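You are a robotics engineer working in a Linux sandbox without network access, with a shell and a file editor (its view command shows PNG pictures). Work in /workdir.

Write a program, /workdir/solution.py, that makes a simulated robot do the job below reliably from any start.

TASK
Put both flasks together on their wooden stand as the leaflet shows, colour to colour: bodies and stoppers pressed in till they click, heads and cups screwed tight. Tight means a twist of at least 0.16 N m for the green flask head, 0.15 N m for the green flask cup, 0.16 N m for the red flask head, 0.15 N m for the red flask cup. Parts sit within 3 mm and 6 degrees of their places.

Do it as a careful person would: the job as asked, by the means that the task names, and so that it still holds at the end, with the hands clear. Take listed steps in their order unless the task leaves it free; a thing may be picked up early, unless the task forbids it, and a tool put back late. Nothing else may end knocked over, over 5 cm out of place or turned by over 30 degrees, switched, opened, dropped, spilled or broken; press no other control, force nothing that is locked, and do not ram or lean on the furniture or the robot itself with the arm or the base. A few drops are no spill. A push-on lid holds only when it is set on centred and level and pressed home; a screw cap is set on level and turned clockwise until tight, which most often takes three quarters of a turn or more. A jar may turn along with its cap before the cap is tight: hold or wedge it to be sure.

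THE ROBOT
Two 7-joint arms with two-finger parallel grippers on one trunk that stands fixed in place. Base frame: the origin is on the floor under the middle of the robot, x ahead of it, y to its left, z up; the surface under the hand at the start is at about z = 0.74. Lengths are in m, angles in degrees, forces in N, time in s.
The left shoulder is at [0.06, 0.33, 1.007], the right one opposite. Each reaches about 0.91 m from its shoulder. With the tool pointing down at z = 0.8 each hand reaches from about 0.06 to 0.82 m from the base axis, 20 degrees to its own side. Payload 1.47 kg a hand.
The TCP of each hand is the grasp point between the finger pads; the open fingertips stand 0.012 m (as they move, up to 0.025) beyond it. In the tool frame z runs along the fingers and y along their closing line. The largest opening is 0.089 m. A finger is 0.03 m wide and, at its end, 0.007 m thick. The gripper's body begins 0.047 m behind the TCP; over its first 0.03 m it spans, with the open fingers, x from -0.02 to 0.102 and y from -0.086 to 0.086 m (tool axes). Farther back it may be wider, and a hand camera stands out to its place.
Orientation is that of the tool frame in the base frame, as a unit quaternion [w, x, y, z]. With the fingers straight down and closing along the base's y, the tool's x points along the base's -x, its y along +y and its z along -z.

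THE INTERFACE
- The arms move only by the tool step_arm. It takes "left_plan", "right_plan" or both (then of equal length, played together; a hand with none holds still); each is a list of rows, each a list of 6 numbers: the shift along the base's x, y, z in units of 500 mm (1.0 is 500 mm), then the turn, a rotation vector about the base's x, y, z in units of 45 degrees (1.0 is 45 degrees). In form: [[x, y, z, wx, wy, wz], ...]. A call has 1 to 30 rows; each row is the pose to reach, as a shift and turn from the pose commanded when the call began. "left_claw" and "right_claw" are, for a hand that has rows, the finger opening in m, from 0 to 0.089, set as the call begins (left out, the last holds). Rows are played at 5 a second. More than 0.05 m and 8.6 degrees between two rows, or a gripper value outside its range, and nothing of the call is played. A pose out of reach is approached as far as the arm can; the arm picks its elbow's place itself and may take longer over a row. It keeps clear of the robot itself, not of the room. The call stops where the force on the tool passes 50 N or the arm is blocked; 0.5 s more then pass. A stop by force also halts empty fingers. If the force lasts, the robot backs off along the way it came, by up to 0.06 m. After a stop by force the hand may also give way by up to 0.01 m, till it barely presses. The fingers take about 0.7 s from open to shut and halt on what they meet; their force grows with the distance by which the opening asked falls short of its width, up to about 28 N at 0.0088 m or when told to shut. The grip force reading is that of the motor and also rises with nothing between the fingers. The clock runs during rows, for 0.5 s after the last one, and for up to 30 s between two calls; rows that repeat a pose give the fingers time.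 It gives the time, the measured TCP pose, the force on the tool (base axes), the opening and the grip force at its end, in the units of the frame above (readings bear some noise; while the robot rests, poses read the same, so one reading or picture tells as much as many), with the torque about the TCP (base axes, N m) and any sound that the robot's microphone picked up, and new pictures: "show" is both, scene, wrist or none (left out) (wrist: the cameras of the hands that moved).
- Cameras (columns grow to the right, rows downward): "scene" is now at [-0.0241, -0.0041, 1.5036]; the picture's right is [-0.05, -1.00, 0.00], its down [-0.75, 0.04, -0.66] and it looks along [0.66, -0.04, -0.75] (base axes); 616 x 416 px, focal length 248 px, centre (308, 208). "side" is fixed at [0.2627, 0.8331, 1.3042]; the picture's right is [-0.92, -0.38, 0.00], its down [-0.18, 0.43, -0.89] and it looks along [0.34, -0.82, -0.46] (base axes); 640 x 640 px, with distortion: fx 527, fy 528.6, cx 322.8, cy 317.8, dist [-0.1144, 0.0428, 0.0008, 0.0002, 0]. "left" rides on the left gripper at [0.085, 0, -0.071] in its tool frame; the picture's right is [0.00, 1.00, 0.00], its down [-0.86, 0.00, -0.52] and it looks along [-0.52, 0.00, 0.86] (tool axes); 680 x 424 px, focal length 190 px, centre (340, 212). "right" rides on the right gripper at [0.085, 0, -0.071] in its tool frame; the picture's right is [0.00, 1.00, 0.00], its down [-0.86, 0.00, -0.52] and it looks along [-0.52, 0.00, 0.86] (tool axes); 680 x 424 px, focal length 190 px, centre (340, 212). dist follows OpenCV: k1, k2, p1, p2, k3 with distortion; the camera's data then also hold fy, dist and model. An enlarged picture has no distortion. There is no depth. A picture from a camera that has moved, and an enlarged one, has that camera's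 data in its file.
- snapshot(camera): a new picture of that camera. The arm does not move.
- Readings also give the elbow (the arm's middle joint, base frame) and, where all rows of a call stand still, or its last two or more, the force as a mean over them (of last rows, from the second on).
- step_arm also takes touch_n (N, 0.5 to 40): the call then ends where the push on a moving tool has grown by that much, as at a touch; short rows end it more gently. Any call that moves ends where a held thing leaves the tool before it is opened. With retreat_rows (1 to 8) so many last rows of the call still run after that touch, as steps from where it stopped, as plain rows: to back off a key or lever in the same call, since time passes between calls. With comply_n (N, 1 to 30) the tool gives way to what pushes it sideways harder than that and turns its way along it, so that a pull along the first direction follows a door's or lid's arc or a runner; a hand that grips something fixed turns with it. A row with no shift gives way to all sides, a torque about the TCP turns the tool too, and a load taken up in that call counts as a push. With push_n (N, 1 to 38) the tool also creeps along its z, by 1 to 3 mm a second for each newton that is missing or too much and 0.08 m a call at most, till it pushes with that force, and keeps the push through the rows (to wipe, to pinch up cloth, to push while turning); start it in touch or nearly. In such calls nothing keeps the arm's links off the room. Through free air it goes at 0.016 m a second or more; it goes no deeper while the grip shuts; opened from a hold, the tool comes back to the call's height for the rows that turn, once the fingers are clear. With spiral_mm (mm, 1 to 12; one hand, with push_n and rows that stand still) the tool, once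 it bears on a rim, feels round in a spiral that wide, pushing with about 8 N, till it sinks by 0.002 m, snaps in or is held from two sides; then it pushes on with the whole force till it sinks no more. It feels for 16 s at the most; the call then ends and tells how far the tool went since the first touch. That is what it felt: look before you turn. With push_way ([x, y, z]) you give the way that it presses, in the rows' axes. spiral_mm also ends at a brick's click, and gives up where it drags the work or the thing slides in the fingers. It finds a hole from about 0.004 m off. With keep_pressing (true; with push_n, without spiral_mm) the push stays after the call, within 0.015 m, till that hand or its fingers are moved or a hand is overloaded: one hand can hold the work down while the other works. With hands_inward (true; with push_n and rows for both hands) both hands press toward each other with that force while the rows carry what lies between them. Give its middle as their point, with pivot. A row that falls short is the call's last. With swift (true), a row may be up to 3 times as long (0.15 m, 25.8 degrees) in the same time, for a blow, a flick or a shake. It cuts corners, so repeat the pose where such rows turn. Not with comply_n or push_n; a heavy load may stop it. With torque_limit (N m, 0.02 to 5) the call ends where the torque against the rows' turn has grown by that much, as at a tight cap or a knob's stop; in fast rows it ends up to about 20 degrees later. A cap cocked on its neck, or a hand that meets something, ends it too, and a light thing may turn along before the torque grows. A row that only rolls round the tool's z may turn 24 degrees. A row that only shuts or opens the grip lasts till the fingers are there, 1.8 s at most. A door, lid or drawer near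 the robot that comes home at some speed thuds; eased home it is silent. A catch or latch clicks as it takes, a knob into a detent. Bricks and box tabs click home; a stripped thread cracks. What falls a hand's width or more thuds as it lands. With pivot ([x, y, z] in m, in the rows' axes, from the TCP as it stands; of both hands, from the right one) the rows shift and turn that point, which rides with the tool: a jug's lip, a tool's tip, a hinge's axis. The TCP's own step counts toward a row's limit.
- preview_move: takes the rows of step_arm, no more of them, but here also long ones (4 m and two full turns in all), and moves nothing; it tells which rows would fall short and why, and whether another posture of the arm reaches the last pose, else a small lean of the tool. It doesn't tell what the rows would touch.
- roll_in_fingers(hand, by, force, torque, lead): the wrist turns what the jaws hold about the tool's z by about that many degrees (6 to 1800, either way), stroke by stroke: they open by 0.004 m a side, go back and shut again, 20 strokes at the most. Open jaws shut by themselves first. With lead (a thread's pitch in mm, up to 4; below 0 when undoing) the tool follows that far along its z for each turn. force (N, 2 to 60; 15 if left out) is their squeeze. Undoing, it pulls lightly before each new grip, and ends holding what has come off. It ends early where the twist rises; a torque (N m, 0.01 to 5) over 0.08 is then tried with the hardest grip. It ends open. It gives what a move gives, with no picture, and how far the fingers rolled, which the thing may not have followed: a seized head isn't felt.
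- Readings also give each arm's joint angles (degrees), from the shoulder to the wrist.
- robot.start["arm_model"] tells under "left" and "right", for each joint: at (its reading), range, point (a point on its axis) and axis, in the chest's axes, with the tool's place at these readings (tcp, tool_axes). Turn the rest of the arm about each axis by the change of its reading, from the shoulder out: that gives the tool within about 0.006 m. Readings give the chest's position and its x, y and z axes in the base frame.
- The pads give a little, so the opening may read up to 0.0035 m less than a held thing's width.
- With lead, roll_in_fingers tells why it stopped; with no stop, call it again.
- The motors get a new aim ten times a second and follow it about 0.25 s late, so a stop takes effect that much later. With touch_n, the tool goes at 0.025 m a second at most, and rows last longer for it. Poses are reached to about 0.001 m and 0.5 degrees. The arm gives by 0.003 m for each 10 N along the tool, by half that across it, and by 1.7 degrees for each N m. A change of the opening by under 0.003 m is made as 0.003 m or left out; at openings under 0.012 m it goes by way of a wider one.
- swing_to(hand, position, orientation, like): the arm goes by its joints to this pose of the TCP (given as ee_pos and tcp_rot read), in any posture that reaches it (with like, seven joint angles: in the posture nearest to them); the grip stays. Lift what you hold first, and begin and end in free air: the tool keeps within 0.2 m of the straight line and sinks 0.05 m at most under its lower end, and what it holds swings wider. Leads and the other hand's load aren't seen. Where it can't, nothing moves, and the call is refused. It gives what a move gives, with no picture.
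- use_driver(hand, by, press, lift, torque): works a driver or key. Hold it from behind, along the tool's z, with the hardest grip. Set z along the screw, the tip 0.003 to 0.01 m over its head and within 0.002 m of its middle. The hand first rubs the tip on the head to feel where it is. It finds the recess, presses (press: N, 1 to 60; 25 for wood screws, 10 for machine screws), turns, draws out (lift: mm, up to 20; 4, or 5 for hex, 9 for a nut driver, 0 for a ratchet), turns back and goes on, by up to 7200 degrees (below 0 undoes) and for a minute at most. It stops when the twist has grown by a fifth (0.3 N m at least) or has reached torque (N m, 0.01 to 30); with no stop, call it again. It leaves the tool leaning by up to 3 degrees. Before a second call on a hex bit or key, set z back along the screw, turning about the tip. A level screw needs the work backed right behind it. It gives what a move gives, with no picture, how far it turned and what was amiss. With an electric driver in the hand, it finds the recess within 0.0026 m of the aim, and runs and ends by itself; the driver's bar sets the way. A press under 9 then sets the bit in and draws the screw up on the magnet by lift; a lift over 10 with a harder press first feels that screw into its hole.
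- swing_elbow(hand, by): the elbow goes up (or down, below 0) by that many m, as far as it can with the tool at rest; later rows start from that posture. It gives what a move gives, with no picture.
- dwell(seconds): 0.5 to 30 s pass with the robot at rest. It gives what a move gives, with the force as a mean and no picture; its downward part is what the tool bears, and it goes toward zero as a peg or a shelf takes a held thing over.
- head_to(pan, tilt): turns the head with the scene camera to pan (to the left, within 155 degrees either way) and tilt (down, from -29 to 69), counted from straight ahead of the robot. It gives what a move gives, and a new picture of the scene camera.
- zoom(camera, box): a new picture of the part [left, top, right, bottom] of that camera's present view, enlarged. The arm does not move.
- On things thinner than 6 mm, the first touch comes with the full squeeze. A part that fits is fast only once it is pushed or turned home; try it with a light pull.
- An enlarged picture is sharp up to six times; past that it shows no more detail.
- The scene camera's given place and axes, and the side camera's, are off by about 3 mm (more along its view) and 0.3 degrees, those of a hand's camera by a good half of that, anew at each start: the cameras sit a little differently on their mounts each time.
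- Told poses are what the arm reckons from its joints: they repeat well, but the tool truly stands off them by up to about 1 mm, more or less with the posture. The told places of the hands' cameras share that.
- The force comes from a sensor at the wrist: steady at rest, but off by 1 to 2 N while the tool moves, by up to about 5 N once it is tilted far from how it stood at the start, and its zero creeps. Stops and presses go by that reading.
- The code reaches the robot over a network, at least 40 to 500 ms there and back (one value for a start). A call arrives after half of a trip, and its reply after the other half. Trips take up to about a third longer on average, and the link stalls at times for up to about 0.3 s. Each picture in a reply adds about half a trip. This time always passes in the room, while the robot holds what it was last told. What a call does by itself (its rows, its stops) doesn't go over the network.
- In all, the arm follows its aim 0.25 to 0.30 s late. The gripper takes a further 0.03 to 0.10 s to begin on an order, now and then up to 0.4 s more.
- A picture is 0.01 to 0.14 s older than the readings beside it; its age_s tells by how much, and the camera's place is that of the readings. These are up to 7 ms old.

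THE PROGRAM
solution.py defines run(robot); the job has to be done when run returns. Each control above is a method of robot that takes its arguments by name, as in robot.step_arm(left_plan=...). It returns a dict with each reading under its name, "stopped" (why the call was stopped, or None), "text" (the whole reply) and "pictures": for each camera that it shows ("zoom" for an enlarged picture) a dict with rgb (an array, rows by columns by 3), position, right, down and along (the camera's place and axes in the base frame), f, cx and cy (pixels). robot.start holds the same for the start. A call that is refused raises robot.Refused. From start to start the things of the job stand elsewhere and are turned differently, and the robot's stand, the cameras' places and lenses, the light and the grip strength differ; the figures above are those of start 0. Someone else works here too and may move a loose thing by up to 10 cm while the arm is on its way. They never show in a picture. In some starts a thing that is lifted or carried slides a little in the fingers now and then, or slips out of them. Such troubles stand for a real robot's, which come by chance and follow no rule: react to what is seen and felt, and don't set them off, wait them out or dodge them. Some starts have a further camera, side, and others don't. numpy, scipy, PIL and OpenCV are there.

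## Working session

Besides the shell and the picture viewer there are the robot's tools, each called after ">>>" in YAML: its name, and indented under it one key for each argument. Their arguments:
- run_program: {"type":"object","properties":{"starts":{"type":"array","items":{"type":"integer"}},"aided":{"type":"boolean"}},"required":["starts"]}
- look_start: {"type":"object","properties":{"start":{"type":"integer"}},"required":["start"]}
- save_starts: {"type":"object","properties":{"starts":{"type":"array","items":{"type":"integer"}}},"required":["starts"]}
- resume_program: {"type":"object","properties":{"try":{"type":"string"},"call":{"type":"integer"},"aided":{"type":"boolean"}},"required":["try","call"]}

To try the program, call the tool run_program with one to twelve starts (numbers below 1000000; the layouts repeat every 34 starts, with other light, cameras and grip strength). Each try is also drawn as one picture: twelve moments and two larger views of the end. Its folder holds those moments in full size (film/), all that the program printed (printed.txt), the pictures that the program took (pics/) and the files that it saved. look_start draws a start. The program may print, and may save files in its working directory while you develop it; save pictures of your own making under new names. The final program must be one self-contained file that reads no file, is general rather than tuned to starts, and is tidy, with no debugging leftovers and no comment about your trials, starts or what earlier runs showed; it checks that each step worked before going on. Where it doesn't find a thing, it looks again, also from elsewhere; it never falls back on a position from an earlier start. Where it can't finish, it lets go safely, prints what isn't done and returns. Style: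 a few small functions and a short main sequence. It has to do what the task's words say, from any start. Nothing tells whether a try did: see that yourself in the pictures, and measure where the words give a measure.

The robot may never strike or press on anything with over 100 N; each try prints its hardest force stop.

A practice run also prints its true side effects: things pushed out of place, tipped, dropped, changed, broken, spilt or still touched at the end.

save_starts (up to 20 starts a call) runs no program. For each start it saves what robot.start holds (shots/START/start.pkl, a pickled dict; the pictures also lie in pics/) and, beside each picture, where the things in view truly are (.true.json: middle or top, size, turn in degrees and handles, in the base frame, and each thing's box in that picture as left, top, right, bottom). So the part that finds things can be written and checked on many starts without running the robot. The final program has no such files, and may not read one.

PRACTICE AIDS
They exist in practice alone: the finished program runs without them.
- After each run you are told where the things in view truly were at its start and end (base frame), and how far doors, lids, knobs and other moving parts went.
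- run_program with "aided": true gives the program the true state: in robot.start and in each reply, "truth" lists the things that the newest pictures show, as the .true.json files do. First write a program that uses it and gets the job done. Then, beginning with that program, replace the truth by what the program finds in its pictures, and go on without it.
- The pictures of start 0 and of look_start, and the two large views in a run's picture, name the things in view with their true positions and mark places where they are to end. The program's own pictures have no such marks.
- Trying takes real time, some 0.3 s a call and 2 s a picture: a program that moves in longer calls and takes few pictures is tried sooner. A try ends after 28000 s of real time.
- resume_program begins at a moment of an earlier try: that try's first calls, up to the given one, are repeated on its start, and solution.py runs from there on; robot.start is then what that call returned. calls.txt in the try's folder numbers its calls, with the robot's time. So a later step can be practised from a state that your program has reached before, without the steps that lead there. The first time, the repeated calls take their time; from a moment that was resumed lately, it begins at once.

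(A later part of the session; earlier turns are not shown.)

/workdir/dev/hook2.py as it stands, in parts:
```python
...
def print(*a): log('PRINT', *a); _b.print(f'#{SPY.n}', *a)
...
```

View /workdir/runs/036_start121/film.png

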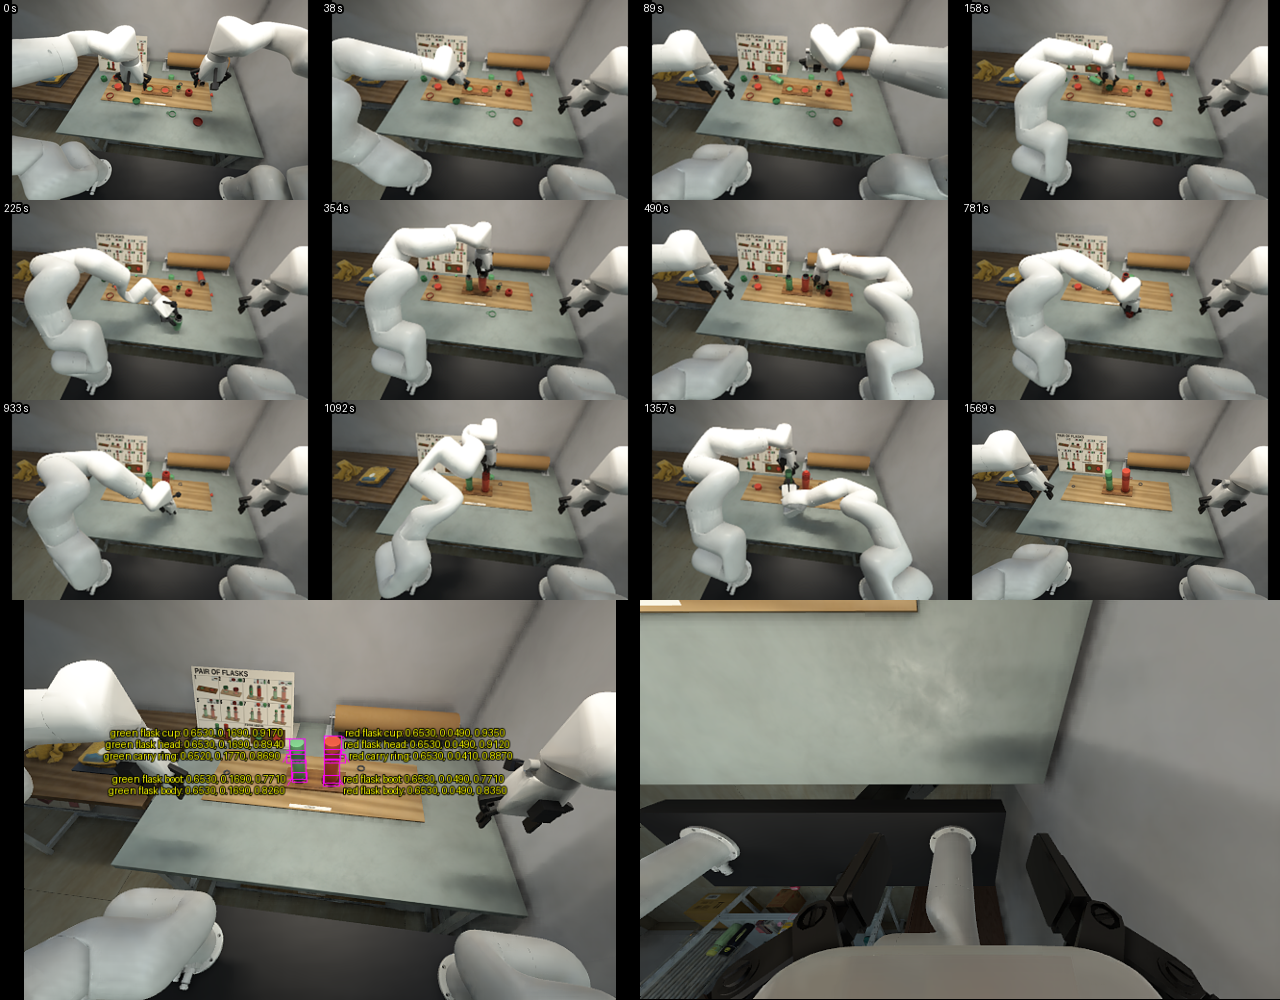

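```bash
cd /workdir; python3 - <<'EOF'
from PIL import Image, ImageDraw
import glob
W=Image.new('RGB',(3*560,4*340))
for i,s in enumerate(range(110,122)):
    im=Image.open(sorted(glob.glob(f'/workdir/runs/036_start{s}/film/*'))[-1]).convert('RGB').crop((150,40,500,252)).resize((560,340),Image.LANCZOS)
    ImageDraw.Draw(im).text((4,4),str(s),fill='yellow'); W.paste(im,(i%3*560,i//3*340))
W.save('/tmp/ends.png')
EOF
find . -iname "*leaf*" | head; ls runs | head -20; for s in $(seq 110 121); do echo -n "$s:$(grep -c roll_in runs/036_start$s/calls.txt) "; done; echo; grep -h "roll" runs/035_start101/log.txt runs/034_start69/log.txt | cut -c1-520
```

```text
002_start1
004_start0
005_start0
006_start0
007_start0
008_start0
009_start35
009_start36
009_start37
009_start38
009_start39
009_start40
009_start41
009_start42
009_start43
009_start44
009_start45
009_start46
010_start0
011_start0
110:4 111:4 112:4 113:4 114:4 115:4 116:4 117:4 118:4 119:4 120:4 121:4 
    #169 t584 roll_ l by=900 force=15 torque=0.25 lead=3 [603.1  21.5 910.7] F [ 0.1 -0.6  1.1] Tz 0.00 w 70.9 J [23 34 10 80 -6 67  2] STOP the twist at the wrist rose to the torque asked for fingers rolled: 713.0
    #206 t707 roll_ r by=900 force=15 torque=0.25 lead=3 [603.2 -99.7 927.6] F [ 0.4 -0.3  0.1] Tz 0.00 w 66.9 J [15 26 10 89 -5 67  2] STOP the twist at the wrist rose to the torque asked for fingers rolled: 703.0
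    #367 t1011 roll_ l by=900 force=15 torque=0.25 lead=3 [604.4  20.4 936.4] F [-0.1 -1.   0.8] Tz 0.02 w 70.9 J [23 32 10 78 -6 70  2] STOP the twist at the wrist rose to the torque asked for fingers rolled: 714.0
    #421 t1169 roll_ r by=900 force=15 torque=0.25 lead=3 [603.5 -99.6 954.7] F [ 0.6  0.3 -0.5] Tz -0.01 w 67.3 J [15 24 10 88 -4 68  3] STOP the twist at the wrist rose to the torque asked for fingers rolled: 703.0
    #243 t679 roll_ l by=900 force=15 torque=0.25 lead=3 [604.4  70.3 910.9] F [ 0.  -0.1 -0.2] Tz 0.00 w 70.3 J [18 28  9 88 -5 63  2] STOP the twist at the wrist rose to the torque asked for fingers rolled: 712.0
    #280 t806 roll_ r by=900 force=15 torque=0.25 lead=3 [603.8 -49.  928.2] F [-0.2  0.4 -0.4] Tz -0.02 w 67.2 J [19 29 11 85 -6 66  2] STOP the twist at the wrist rose to the torque asked for fingers rolled: 703.0
    #302 t860 roll_ r by=900 force=15 torque=0.25 lead=3 [605.2 -47.7 927. ] F [ 0.1  0.5 -0.3] Tz -0.02 w 67.9 J [19 30 11 83 -6 67  6] STOP the twist at the wrist rose to the torque asked for fingers rolled: 1.0
    #414 t1110 roll_ l by=900 force=15 torque=0.25 lead=3 [604.2  72.6 935.9] F [-0.4  0.3 -0.4] Tz -0.02 w 70.3 J [18 27 10 86 -4 67  1] STOP the twist at the wrist rose to the torque asked for fingers rolled: 713.0
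    #451 t1236 roll_ r by=900 force=15 torque=0.25 lead=3 [604.  -48.8 953.3] F [ 0.   0.5 -0.1] Tz -0.03 w 67.9 J [19 28 11 81 -5 70  4] STOP the twist at the wrist rose to the torque asked for fingers rolled: 703.0
```

View /tmp/ends.png

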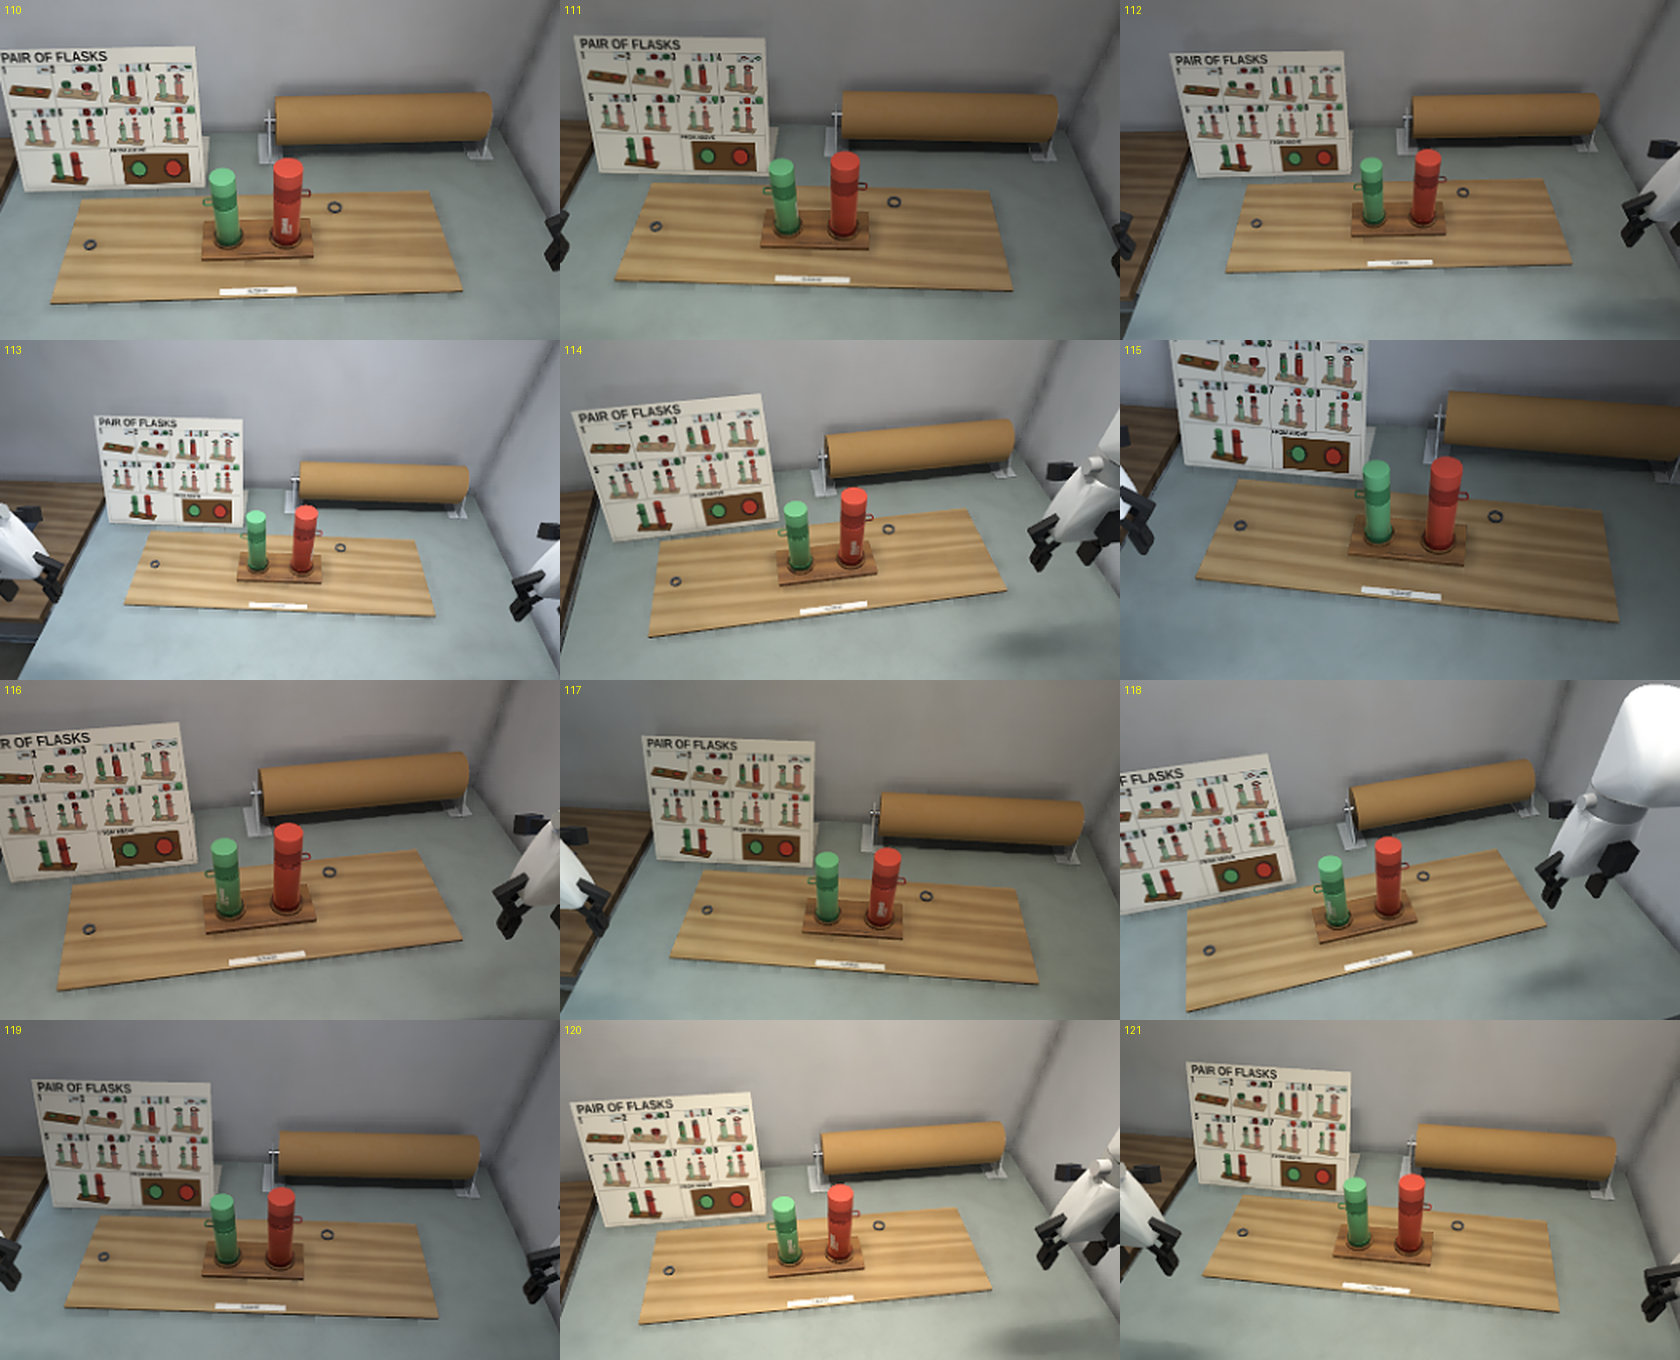

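>>> run_program:
  starts: [122,123,124,125,126,127,128,129,130,131,132]

```text
start 122: the program ran to its end; ended at 1256 s after 582 calls; force stops 0; side effects: none; picture: runs/037_start122/film.png
truly, at the start (base frame, m): green flask boot middle [0.446, 0.243, 0.755], turned 135.0 degrees; green carry ring middle [0.501, -0.012, 0.753], turned -64.0 degrees; small tea strainer middle [0.609, -0.312, 0.771], turned -176.0 degrees; red flask boot middle [0.46, -0.262, 0.758], turned -49.0 degrees; red carry ring middle [0.506, 0.348, 0.753], turned -5.0 degrees; large tea strainer middle [0.647, 0.347, 0.771], turned -58.0 degrees; green flask body middle [0.709, 0.173, 0.773], turned -128.0 degrees; green flask head middle [0.725, 0.393, 0.768], turned 135.0 degrees; green spout stopper middle [0.67, 0.245, 0.758], turned 24.0 degrees; green flask cup middle [0.734, -0.025, 0.764], turned 3.0 degrees; red flask body middle [0.601, -0.237, 0.776], turned 138.0 degrees; red flask head middle [0.715, -0.282, 0.768], turned 166.0 degrees; red spout stopper middle [0.604, -0.136, 0.758], turned 153.0 degrees; red flask cup middle [0.673, 0.533, 0.755], turned 178.0 degrees; flask stand middle [0.603, 0.06, 0.758], turned -90.0 degrees; flask kit board middle [0.603, 0.06, 0.747], turned -90.0 degrees
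truly, at the end (base frame, m): green flask boot middle [0.604, 0.12, 0.771], turned 113.0 degrees; green carry ring middle [0.604, 0.129, 0.869], turned 89.0 degrees; small tea strainer middle [0.603, 0.12, 0.875], turned -138.0 degrees; red flask boot middle [0.603, 0.0, 0.771], turned -85.0 degrees; red carry ring middle [0.603, -0.008, 0.887], turned -91.0 degrees; large tea strainer middle [0.602, 0.0, 0.893], turned -95.0 degrees; green flask body middle [0.604, 0.12, 0.826], turned 22.0 degrees; green flask head middle [0.604, 0.12, 0.894], turned 66.0 degrees; green spout stopper middle [0.604, 0.12, 0.914], turned 1.0 degrees; green flask cup middle [0.604, 0.12, 0.917], turned 36.0 degrees; red flask body middle [0.603, 0.0, 0.835], turned 134.0 degrees; red flask head middle [0.603, 0.0, 0.912], turned -166.0 degrees; red spout stopper middle [0.603, 0.0, 0.932], turned 180.0 degrees; red flask cup middle [0.603, 0.0, 0.935], turned 148.0 degrees
green strainer: the fingers did not get hold of it
Both flasks are put together.

start 123: the program ran to its end; ended at 1183 s after 564 calls; force stops 0; side effects: none; picture: runs/037_start123/film.png
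truly, at the start (base frame, m): green flask boot middle [0.478, 0.127, 0.759], turned 5.0 degrees; green carry ring middle [0.491, -0.351, 0.753], turned 175.0 degrees; small tea strainer middle [0.719, -0.114, 0.771], turned 69.0 degrees; red flask boot middle [0.446, -0.216, 0.756], turned -54.0 degrees; red carry ring middle [0.452, 0.292, 0.751], turned 106.0 degrees; large tea strainer middle [0.661, 0.338, 0.771], turned 35.0 degrees; green flask body middle [0.714, 0.171, 0.773], turned 167.0 degrees; green flask head middle [0.603, 0.223, 0.768], turned -90.0 degrees; green spout stopper middle [0.707, 0.243, 0.758], turned -10.0 degrees; green flask cup middle [0.698, -0.407, 0.764], turned 22.0 degrees; red flask body middle [0.591, -0.416, 0.776], turned 128.0 degrees; red flask head middle [0.648, -0.313, 0.768], turned -72.0 degrees; red spout stopper middle [0.694, 0.023, 0.758], turned 75.0 degrees; red flask cup middle [0.603, 0.135, 0.764], turned -90.0 degrees; flask stand middle [0.603, -0.04, 0.758], turned -90.0 degrees; flask kit board middle [0.603, -0.04, 0.747], turned -90.0 degrees
truly, at the end (base frame, m): green flask boot middle [0.604, 0.021, 0.771], turned -31.0 degrees; green carry ring middle [0.604, 0.029, 0.869], turned 90.0 degrees; small tea strainer middle [0.604, 0.02, 0.875], turned 107.0 degrees; red flask boot middle [0.604, -0.099, 0.771], turned -30.0 degrees; red carry ring middle [0.603, -0.107, 0.887], turned -90.0 degrees; large tea strainer middle [0.603, -0.099, 0.893], turned 4.0 degrees; green flask body middle [0.604, 0.021, 0.826], turned -8.0 degrees; green flask head middle [0.604, 0.021, 0.894], turned -126.0 degrees; green spout stopper middle [0.604, 0.021, 0.914], turned -47.0 degrees; green flask cup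 middle [0.604, 0.021, 0.917], turned 52.0 degrees; red flask body middle [0.604, -0.099, 0.835], turned 144.0 degrees; red flask head middle [0.604, -0.099, 0.912], turned -47.0 degrees; red spout stopper middle [0.604, -0.099, 0.932], turned 76.0 degrees; red flask cup middle [0.604, -0.099, 0.935], turned -106.0 degrees
Both flasks are put together.

start 124: the program ran to its end; ended at 1265 s after 624 calls; force stops 0; side effects: none; picture: runs/037_start124/film.png
truly, at the start (base frame, m): green flask boot middle [0.472, -0.02, 0.759], turned -15.0 degrees; green carry ring middle [0.449, -0.286, 0.75], turned -111.0 degrees; small tea strainer middle [0.742, -0.041, 0.771], turned -37.0 degrees; red flask boot middle [0.496, -0.126, 0.759], turned -40.0 degrees; red carry ring middle [0.555, 0.349, 0.753], turned -1.0 degrees; large tea strainer middle [0.706, 0.403, 0.771], turned 93.0 degrees; green flask body middle [0.713, 0.229, 0.773], turned -79.0 degrees; green flask head middle [0.63, 0.356, 0.768], turned 85.0 degrees; green spout stopper middle [0.587, 0.442, 0.758], turned 30.0 degrees; green flask cup middle [0.689, -0.186, 0.764], turned -110.0 degrees; red flask body middle [0.703, -0.268, 0.776], turned 154.0 degrees; red flask head middle [0.574, -0.261, 0.768], turned 45.0 degrees; red spout stopper middle [0.704, 0.085, 0.758], turned 159.0 degrees; red flask cup middle [0.615, 0.263, 0.764], turned 128.0 degrees; flask stand middle [0.603, 0.06, 0.758], turned -90.0 degrees; flask kit board middle [0.603, 0.06, 0.747], turned -90.0 degrees
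truly, at the end (base frame, m): green flask boot middle [0.602, 0.121, 0.771], turned -58.0 degrees; green carry ring middle [0.602, 0.13, 0.868], turned 91.0 degrees; small tea strainer middle [0.602, 0.121, 0.875], turned -4.0 degrees; red flask boot middle [0.602, 0.0, 0.771], turned 0.0 degrees; red carry ring middle [0.603, -0.008, 0.887], turned -89.0 degrees; large tea strainer middle [0.603, 0.0, 0.893], turned 71.0 degrees; green flask body middle [0.602, 0.121, 0.826], turned -77.0 degrees; green flask head middle [0.602, 0.121, 0.893], turned 64.0 degrees; green spout stopper middle [0.602, 0.121, 0.914], turned 12.0 degrees; green flask cup middle [0.602, 0.121, 0.917], turned -70.0 degrees; red flask body middle [0.602, 0.0, 0.835], turned 97.0 degrees; red flask head middle [0.602, 0.0, 0.912], turned 86.0 degrees; red spout stopper middle [0.602, 0.0, 0.932], turned 147.0 degrees; red flask cup middle [0.602, 0.0, 0.935], turned 105.0 degrees
green boot: it does not go in
Both flasks are put together.

start 125: the program ran to its end; ended at 1556 s after 722 calls; force stops 0; side effects: none; picture: runs/037_start125/film.png
truly, at the start (base frame, m): green flask boot middle [0.476, 0.146, 0.759], turned 179.0 degrees; green carry ring middle [0.327, -0.303, 0.744], turned -25.0 degrees; small tea strainer middle [0.735, -0.329, 0.771], turned 160.0 degrees; red flask boot middle [0.408, -0.218, 0.75], turned 171.0 degrees; red carry ring middle [0.481, 0.265, 0.753], turned 83.0 degrees; large tea strainer middle [0.693, 0.223, 0.771], turned -90.0 degrees; green flask body middle [0.598, 0.142, 0.773], turned 20.0 degrees; green flask head middle [0.616, 0.267, 0.768], turned 142.0 degrees; green spout stopper middle [0.596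, 0.349, 0.758], turned -91.0 degrees; green flask cup middle [0.754, 0.041, 0.761], turned -179.0 degrees; red flask body middle [0.738, -0.106, 0.776], turned -14.0 degrees; red flask head middle [0.6, -0.283, 0.768], turned 52.0 degrees; red spout stopper middle [0.668, -0.482, 0.749], turned -112.0 degrees; red flask cup middle [0.687, 0.355, 0.764], turned 98.0 degrees; flask stand middle [0.603, -0.04, 0.758], turned -90.0 degrees; flask kit board middle [0.603, -0.04, 0.747], turned -90.0 degrees
truly, at the end (base frame, m): green flask boot middle [0.604, 0.02, 0.771], turned 155.0 degrees; green carry ring middle [0.604, 0.029, 0.869], turned 91.0 degrees; small tea strainer middle [0.604, 0.021, 0.875], turned -163.0 degrees; red flask boot middle [0.604, -0.1, 0.771], turned -169.0 degrees; red carry ring middle [0.603, -0.108, 0.887], turned -91.0 degrees; large tea strainer middle [0.604, -0.099, 0.893], turned -125.0 degrees; green flask body middle [0.604, 0.02, 0.826], turned 70.0 degrees; green flask head middle [0.604, 0.02, 0.894], turned 118.0 degrees; green spout stopper middle [0.604, 0.02, 0.914], turned -115.0 degrees; green flask cup middle [0.604, 0.02, 0.917], turned 83.0 degrees; red flask body middle [0.604, -0.1, 0.835], turned 99.0 degrees; red flask head middle [0.604, -0.1, 0.912], turned 75.0 degrees; red spout stopper middle [0.604, -0.1, 0.932], turned 132.0 degrees; red flask cup middle [0.604, -0.1, 0.935], turned 69.0 degrees
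green ring: it slipped out of the fingers
red stopper: the fingers did not get hold of it
Both flasks are put together.

start 126: the program ran to its end; ended at 1160 s after 588 calls; force stops 0; side effects: none; picture: runs/037_start126/film.png
truly, at the start (base frame, m): green flask boot middle [0.37, 0.38, 0.75], turned -106.0 degrees; green carry ring middle [0.393, 0.041, 0.744], turned -82.0 degrees; small tea strainer middle [0.655, -0.286, 0.757], turned 176.0 degrees; red flask boot middle [0.529, -0.25, 0.757], turned -62.0 degrees; red carry ring middle [0.532, 0.457, 0.753], turned -51.0 degrees; large tea strainer middle [0.732, 0.402, 0.771], turned 105.0 degrees; green flask body middle [0.712, 0.285, 0.773], turned -119.0 degrees; green flask head middle [0.712, 0.484, 0.768], turned 136.0 degrees; green spout stopper middle [0.602, 0.482, 0.758], turned -22.0 degrees; green flask cup middle [0.715, 0.155, 0.764], turned -178.0 degrees; red flask body middle [0.713, 0.041, 0.776], turned -83.0 degrees; red flask head middle [0.603, -0.103, 0.768], turned -90.0 degrees; red spout stopper middle [0.73, -0.194, 0.758], turned 64.0 degrees; red flask cup middle [0.647, 0.605, 0.755], turned -24.0 degrees; flask stand middle [0.603, 0.16, 0.758], turned -90.0 degrees; flask kit board middle [0.603, 0.16, 0.747], turned -90.0 degrees
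truly, at the end (base frame, m): green flask boot middle [0.604, 0.22, 0.771], turned -166.0 degrees; green carry ring middle [0.604, 0.229, 0.869], turned 91.0 degrees; small tea strainer middle [0.604, 0.22, 0.875], turned 38.0 degrees; red flask boot middle [0.602, 0.1, 0.771], turned -25.0 degrees; red carry ring middle [0.602, 0.092, 0.887], turned -89.0 degrees; large tea strainer middle [0.602, 0.1, 0.893], turned 54.0 degrees; green flask body middle [0.604, 0.22, 0.826], turned -89.0 degrees; green flask head middle [0.604, 0.22, 0.894], turned 92.0 degrees; green spout stopper middle [0.604, 0.22, 0.914], turned -42.0 degrees; green flask cup middle [0.604, 0.22, 0.917], turned 166.0 degrees; red flask body middle [0.602, 0.1, 0.835], turned -96.0 degrees; red flask head middle [0.602, 0.1, 0.912], turned -113.0 degrees; red spout stopper middle [0.602, 0.1, 0.932], turned 95.0 degrees; red flask cup middle [0.602, 0.1, 0.935], turned -101.0 degrees
Both flasks are put together.

start 127: the program ran to its end; ended at 1156 s after 556 calls; force stops 0; side effects: none; picture: runs/037_start127/film.png
truly, at the start (base frame, m): green flask boot middle [0.413, 0.162, 0.75], turned -169.0 degrees; green carry ring middle [0.374, -0.076, 0.744], turned 175.0 degrees; small tea strainer middle [0.601, -0.155, 0.771], turned 158.0 degrees; red flask boot middle [0.51, -0.242, 0.759], turned -74.0 degrees; red carry ring middle [0.461, 0.279, 0.753], turned -65.0 degrees; large tea strainer middle [0.689, 0.203, 0.771], turned -94.0 degrees; green flask body middle [0.613, 0.302, 0.773], turned -19.0 degrees; green flask head middle [0.716, 0.348, 0.768], turned 119.0 degrees; green spout stopper middle [0.626, 0.38, 0.758], turned 116.0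 degrees; green flask cup middle [0.718, 0.085, 0.764], turned 64.0 degrees; red flask body middle [0.744, -0.271, 0.776], turned 53.0 degrees; red flask head middle [0.625, -0.358, 0.768], turned -69.0 degrees; red spout stopper middle [0.709, -0.084, 0.758], turned -45.0 degrees; red flask cup middle [0.606, 0.204, 0.764], turned -18.0 degrees; flask stand middle [0.603, 0.01, 0.758], turned -90.0 degrees; flask kit board middle [0.603, 0.01, 0.747], turned -90.0 degrees
truly, at the end (base frame, m): green flask boot middle [0.603, 0.07, 0.771], turned 163.0 degrees; green carry ring middle [0.603, 0.078, 0.869], turned 90.0 degrees; small tea strainer middle [0.603, 0.07, 0.875], turned 158.0 degrees; red flask boot middle [0.604, -0.05, 0.771], turned -48.0 degrees; red carry ring middle [0.604, -0.058, 0.887], turned -90.0 degrees; large tea strainer middle [0.604, -0.05, 0.893], turned -129.0 degrees; green flask body middle [0.603, 0.07, 0.826], turned 91.0 degrees; green flask head middle [0.603, 0.07, 0.894], turned 62.0 degrees; green spout stopper middle [0.603, 0.07, 0.914], turned 121.0 degrees; green flask cup middle [0.603, 0.07, 0.917], turned 57.0 degrees; red flask body middle [0.604, -0.05, 0.835], turned -174.0 degrees; red flask head middle [0.604, -0.05, 0.912], turned -43.0 degrees; red spout stopper middle [0.604, -0.05, 0.932], turned -22.0 degrees; red flask cup middle [0.604, -0.05, 0.935], turned -55.0 degrees
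red head: the fingers did not get hold of it
Both flasks are put together.

start 128: the program ran to its end; ended at 1228 s after 629 calls; force stops 0; side effects: none; picture: runs/037_start128/film.png
truly, at the start (base frame, m): green flask boot middle [0.393, 0.297, 0.75], turned 140.0 degrees; green carry ring middle [0.514, -0.338, 0.754], turned 58.0 degrees; small tea strainer middle [0.734, -0.176, 0.771], turned 126.0 degrees; red flask boot middle [0.359, -0.008, 0.75], turned -37.0 degrees; red carry ring middle [0.504, 0.351, 0.753], turned -133.0 degrees; large tea strainer middle [0.58, 0.505, 0.76], turned -169.0 degrees; green flask body middle [0.711, 0.196, 0.773], turned -51.0 degrees; green flask head middle [0.663, 0.433, 0.768], turned 136.0 degrees; green spout stopper middle [0.603, 0.411, 0.758], turned -90.0 degrees; green flask cup middle [0.736, -0.061, 0.764], turned -52.0 degrees; red flask body middle [0.715, 0.036, 0.776], turned 125.0 degrees; red flask head middle [0.623, -0.192, 0.768], turned 87.0 degrees; red spout stopper middle [0.663, -0.296, 0.758], turned 109.0 degrees; red flask cup middle [0.673, 0.334, 0.764], turned 133.0 degrees; flask stand middle [0.603, 0.06, 0.758], turned -90.0 degrees; flask kit board middle [0.603, 0.06, 0.747], turned -90.0 degrees
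truly, at the end (base frame, m): green flask boot middle [0.604, 0.12, 0.771], turned 120.0 degrees; green carry ring middle [0.604, 0.128, 0.869], turned 90.0 degrees; small tea strainer middle [0.604, 0.119, 0.875], turned 161.0 degrees; red flask boot middle [0.604, -0.001, 0.771], turned -51.0 degrees; red carry ring middle [0.604, -0.009, 0.886], turned -91.0 degrees; large tea strainer middle [0.604, 0.0, 0.893], turned 56.0 degrees; green flask body middle [0.604, 0.12, 0.826], turned -55.0 degrees; green flask head middle [0.604, 0.12, 0.894], turned 117.0 degrees; green spout stopper middle [0.604, 0.12, 0.914], turned -114.0 degrees; green flask cup middle [0.604, 0.12, 0.917], turned -23.0 degrees; red flask body middle [0.604, -0.001, 0.835], turned 58.0 degrees; red flask head middle [0.604, -0.001, 0.911], turned 135.0 degrees; red spout stopper middle [0.604, -0.001, 0.932], turned 158.0 degrees; red flask cup middle [0.604, -0.001, 0.935], turned 125.0 degrees
red strainer: it is no longer where it was
Both flasks are put together.

start 129: the program ran to its end; ended at 1349 s after 640 calls; force stops 0; side effects: none; picture: runs/037_start129/film.png
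truly, at the start (base frame, m): green flask boot middle [0.521, 0.119, 0.759], turned -91.0 degrees; green carry ring middle [0.515, -0.382, 0.753], turned -19.0 degrees; small tea strainer middle [0.645, -0.433, 0.771], turned 175.0 degrees; red flask boot middle [0.481, -0.277, 0.759], turned -108.0 degrees; red carry ring middle [0.49, 0.35, 0.753], turned 168.0 degrees; large tea strainer middle [0.689, 0.257, 0.771], turned 95.0 degrees; green flask body middle [0.675, 0.16, 0.773], turned 83.0 degrees; green flask head middle [0.603, 0.223, 0.768], turned -90.0 degrees; green spout stopper middle [0.624, 0.404, 0.749], turned 80.0 degrees; green flask cup middle [0.735, 0.023, 0.764], turned 101.0 degrees; red flask body middle [0.736, -0.296, 0.776], turned -100.0 degrees; red flask head middle [0.655, -0.309, 0.768], turned 8.0 degrees; red spout stopper middle [0.717, -0.062, 0.758], turned -150.0 degrees; red flask cup middle [0.603, 0.135, 0.764], turned -90.0 degrees; flask stand middle [0.603, -0.04, 0.758], turned -90.0 degrees; flask kit board middle [0.603, -0.04, 0.747], turned -90.0 degrees
truly, at the end (base frame, m): green flask boot middle [0.603, 0.019, 0.771], turned -138.0 degrees; green carry ring middle [0.603, 0.028, 0.869], turned 89.0 degrees; small tea strainer middle [0.602, 0.02, 0.875], turned -169.0 degrees; red flask boot middle [0.603, -0.1, 0.771], turned -84.0 degrees; red carry ring middle [0.603, -0.108, 0.887], turned -91.0 degrees; large tea strainer middle [0.603, -0.1, 0.893], turned 99.0 degrees; green flask body middle [0.603, 0.019, 0.826], turned 169.0 degrees; green flask head middle [0.603, 0.019, 0.894], turned -128.0 degrees; green spout stopper middle [0.603, 0.019, 0.914], turned 39.0 degrees; green flask cup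 middle [0.603, 0.019, 0.917], turned 88.0 degrees; red flask body middle [0.603, -0.1, 0.835], turned -77.0 degrees; red flask head middle [0.603, -0.1, 0.912], turned 31.0 degrees; red spout stopper middle [0.603, -0.1, 0.932], turned -128.0 degrees; red flask cup middle [0.603, -0.1, 0.935], turned -109.0 degrees
green strainer: it does not go in
red strainer: it does not go in
Both flasks are put together.

start 130: the program ran to its end; ended at 1879 s after 963 calls; force stops 0; side effects: vf body a on the floor; picture: runs/037_start130/film.png
truly, at the start (base frame, m): green flask boot middle [0.522, -0.055, 0.759], turned 108.0 degrees; green carry ring middle [0.509, -0.272, 0.752], turned 96.0 degrees; small tea strainer middle [0.692, -0.368, 0.771], turned 121.0 degrees; red flask boot middle [0.61, -0.314, 0.759], turned 175.0 degrees; red carry ring middle [0.523, 0.371, 0.753], turned 168.0 degrees; large tea strainer middle [0.774, 0.272, 0.771], turned 165.0 degrees; green flask body middle [0.704, 0.433, 0.77], turned 86.0 degrees; green flask head middle [0.635, 0.285, 0.768], turned 145.0 degrees; green spout stopper middle [0.711, 0.324, 0.758], turned 59.0 degrees; green flask cup middle [0.753, -0.011, 0.764], turned -133.0 degrees; red flask body middle [0.87, -0.34, 0.767], turned -16.0 degrees; red flask head middle [0.696, -0.27, 0.768], turned -156.0 degrees; red spout stopper middle [0.689, -0.167, 0.758], turned 154.0 degrees; red flask cup middle [0.704, 0.194, 0.764], turned 80.0 degrees; flask stand middle [0.653, 0.01, 0.758], turned -90.0 degrees; flask kit board middle [0.653, 0.01, 0.747], turned -90.0 degrees
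truly, at the end (base frame, m): green flask boot middle [0.653, 0.071, 0.771], turned 84.0 degrees; green carry ring middle [0.507, -0.272, 0.752], turned 97.0 degrees; small tea strainer middle [0.692, -0.368, 0.771], turned 121.0 degrees; red flask boot middle [0.653, -0.049, 0.771], turned -163.0 degrees; red carry ring middle [0.653, -0.057, 0.887], turned -91.0 degrees; large tea strainer middle [0.653, -0.049, 0.893], turned 135.0 degrees; green flask body middle [0.268, 0.219, 0.024], turned -131.0 degrees; green flask head middle [0.635, 0.285, 0.768], turned 145.0 degrees; green spout stopper middle [0.711, 0.324, 0.758], turned 59.0 degrees; green flask cup middle [0.753, -0.011, 0.764], turned -133.0 degrees; red flask body middle [0.653, -0.049, 0.835], turned 126.0 degrees; red flask head middle [0.653, -0.049, 0.912], turned -130.0 degrees; red spout stopper middle [0.653, -0.049, 0.932], turned -180.0 degrees; red flask cup middle [0.653, -0.049, 0.935], turned 57.0 degrees
green body: it slipped out of the fingers
green body: it is not seen in its place
green body: it is not seen in its place
green body: it is not seen in its place
green body: it is not seen in its place
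green body: it is not seen in its place
green body: it is not seen in its place
green body: it is not seen in its place
red body: it slipped out of the fingers
red ring: the fingers did not get hold of it
Not done: green body, green ring, green strainer, green head, green stopper, green cup

start 131: the program ran to its end; ended at 1273 s after 599 calls; force stops 0; side effects: none; picture: runs/037_start131/film.png
truly, at the start (base frame, m): green flask boot middle [0.526, 0.027, 0.759], turned -93.0 degrees; green carry ring middle [0.503, -0.369, 0.751], turned -44.0 degrees; small tea strainer middle [0.69, -0.427, 0.771], turned -47.0 degrees; red flask boot middle [0.545, -0.512, 0.759], turned 69.0 degrees; red carry ring middle [0.527, 0.111, 0.753], turned -7.0 degrees; large tea strainer middle [0.652, 0.125, 0.771], turned -18.0 degrees; green flask body middle [0.755, 0.186, 0.773], turned 143.0 degrees; green flask head middle [0.727, 0.341, 0.759], turned 119.0 degrees; green spout stopper middle [0.691, 0.181, 0.758], turned 46.0 degrees; green flask cup middle [0.763, -0.132, 0.764], turned -33.0 degrees; red flask body middle [0.702, -0.331, 0.776], turned -128.0 degrees; red flask head middle [0.76, -0.235, 0.768], turned 170.0 degrees; red spout stopper middle [0.705, -0.507, 0.758], turned -26.0 degrees; red flask cup middle [0.744, 0.057, 0.764], turned -127.0 degrees; flask stand middle [0.653, -0.14, 0.758], turned -90.0 degrees; flask kit board middle [0.653, -0.14, 0.747], turned -90.0 degrees
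truly, at the end (base frame, m): green flask boot middle [0.654, -0.078, 0.771], turned -64.0 degrees; green carry ring middle [0.654, -0.069, 0.869], turned 89.0 degrees; small tea strainer middle [0.655, -0.077, 0.875], turned -14.0 degrees; red flask boot middle [0.655, -0.198, 0.771], turned 71.0 degrees; red carry ring middle [0.655, -0.207, 0.887], turned -91.0 degrees; large tea strainer middle [0.655, -0.199, 0.893], turned -71.0 degrees; green flask body middle [0.654, -0.078, 0.826], turned -134.0 degrees; green flask head middle [0.654, -0.078, 0.894], turned 95.0 degrees; green spout stopper middle [0.654, -0.078, 0.914], turned 26.0 degrees; green flask cup middle [0.654, -0.078, 0.917], turned 16.0 degrees; red flask body middle [0.655, -0.198, 0.835], turned 125.0 degrees; red flask head middle [0.655, -0.198, 0.912], turned 172.0 degrees; red spout stopper middle [0.655, -0.198, 0.932], turned -20.0 degrees; red flask cup middle [0.655, -0.198, 0.935], turned -172.0 degrees
Both flasks are put together.

start 132: the program ran to its end; ended at 1515 s after 745 calls; force stops 0; side effects: none; picture: runs/037_start132/film.png
truly, at the start (base frame, m): green flask boot middle [0.409, 0.117, 0.75], turned -142.0 degrees; green carry ring middle [0.544, -0.137, 0.753], turned -155.0 degrees; small tea strainer middle [0.771, -0.213, 0.771], turned -87.0 degrees; red flask boot middle [0.507, -0.37, 0.758], turned 49.0 degrees; red carry ring middle [0.528, 0.346, 0.744], turned 64.0 degrees; large tea strainer middle [0.744, 0.081, 0.771], turned 90.0 degrees; green flask body middle [0.674, 0.193, 0.773], turned 146.0 degrees; green flask head middle [0.757, 0.268, 0.768], turned -138.0 degrees; green spout stopper middle [0.688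, 0.293, 0.758], turned 12.0 degrees; green flask cup middle [0.692, -0.322, 0.764], turned -165.0 degrees; red flask body middle [0.751, -0.429, 0.776], turned 39.0 degrees; red flask head middle [0.808, -0.329, 0.765], turned -84.0 degrees; red spout stopper middle [0.614, -0.433, 0.758], turned 81.0 degrees; red flask cup middle [0.671, 0.105, 0.764], turned -177.0 degrees; flask stand middle [0.653, -0.09, 0.758], turned -90.0 degrees; flask kit board middle [0.653, -0.09, 0.747], turned -90.0 degrees
truly, at the end (base frame, m): green flask boot middle [0.653, -0.028, 0.771], turned -176.0 degrees; green carry ring middle [0.653, -0.02, 0.869], turned 88.0 degrees; small tea strainer middle [0.653, -0.029, 0.875], turned -40.0 degrees; red flask boot middle [0.653, -0.148, 0.771], turned 78.0 degrees; red carry ring middle [0.653, -0.157, 0.887], turned -89.0 degrees; large tea strainer middle [0.812, -0.151, 0.077], turned 5.0 degrees; green flask body middle [0.653, -0.028, 0.826], turned -7.0 degrees; green flask head middle [0.653, -0.028, 0.894], turned -166.0 degrees; green spout stopper middle [0.653, -0.028, 0.914], turned 14.0 degrees; green flask cup middle [0.653, -0.028, 0.917], turned -137.0 degrees; red flask body middle [0.653, -0.148, 0.835], turned 97.0 degrees; red flask head middle [0.653, -0.148, 0.912], turned -25.0 degrees; red spout stopper middle [0.653, -0.148, 0.932], turned 113.0 degrees; red flask cup middle [0.653, -0.148, 0.935], turned 175.0 degrees
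red strainer: the fingers did not get hold of it
red strainer: it slipped out of the fingers
green head: the holding hand met something
Both flasks are put together.
```

```bash
cd /workdir; python3 - <<'EOF'
import re
for s in (130,132):
    L=[l.split() for l in open(f'/workdir/runs/037_start{s}/calls.txt') if l[0].isdigit()]
    a={'step_arm':'.','zoom':'z','snapshot':'S','preview_move':'p','swing_to':'w','roll_in_fingers':'R'}
    out=''
    for l in L[:470 if s==132 else 230]:
        n=int(l[0])
        if n%50==0: out+=f'\n[{n} t{l[1]}] '
        out+=a.get(l[3],'?')
    print(s,out)
EOF
head -3 runs/037_start130/calls.txt; ls runs/037_start130/film runs/037_start132/film | tr '\n' ' '
```

```text
130 ww..zzw..z.z.z.z.zw.z.z.z.z.zw.wSzzzzzzwSzzzzzw.w
[50 t87.2] SzzzzzzwSzzzzzwp.zp.....zz....z.wp.zp.....zz....z.
[100 t192.5] wp.zp...p...zp.....wp.zp.....w.wSzzzzzwSzzzzw.wSzz
[150 t269.7] zzwSzzzzw.wSwSw.wSwSw.wSwSw.wSzwSw.z.z..z.w.wSzzzz
[200 t371.9] zwSzzzzw.wSzzzzwSzzzzw.wSwSw.wS
132 ww..zzw..z.z.z.z.zw.z.z.z.z.zw.wSzzzzzwSzzzzw.wSz
[50 t79.6] zzzzwSzzzzzwp.zp.....zz....z.wp.zp.....zz....z.wp.
[100 t179.6] zp...p..zp....wp.zp.....zz....z..............z.wp.
[150 t255.3] zp...p..zp....wp.zp...p...zp....wp.zp.....zz....z.
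[200 t341.4] ...............z.wp.zp......zz.....z.wp.zp...p..zp
[250 t421.6] ....wp.zzp.....zz....z.wp.zp...p..zp....wp.zp.....
[300 t515.3] zz....z.wp.zp.....w.wSzzwSzzw.wSzzwSzzzwp.zp...p..
[350 t599.9] .w.wSzzwSzzw.wSzzzwSzzzw.wSzwSw.wSzwSw.wSzwSw.wSzw
[400 t663.3] Sw.z.z..z.z.z.wp.zp...p..zp.....wp.zp.....zz....w.
[450 t759.5] ww.z....ww.ww.z...z..
1 3.1 s swing_to
2 7.6 s swing_to
3 8.9 s step_arm
runs/037_start130/film: 00_0s.png 01_36s.png 02_84s.png 03_154s.png 04_242s.png 05_360s.png 06_597s.png 07_857s.png 08_1078s.png 09_1261s.png 10_1601s.png 11_1879s.png  runs/037_start132/film: 00_0s.png 01_35s.png 02_84s.png 03_159s.png 04_227s.png 05_353s.png 06_494s.png 07_756s.png 08_909s.png 09_1082s.png 10_1340s.png 11_1515s.png 
```

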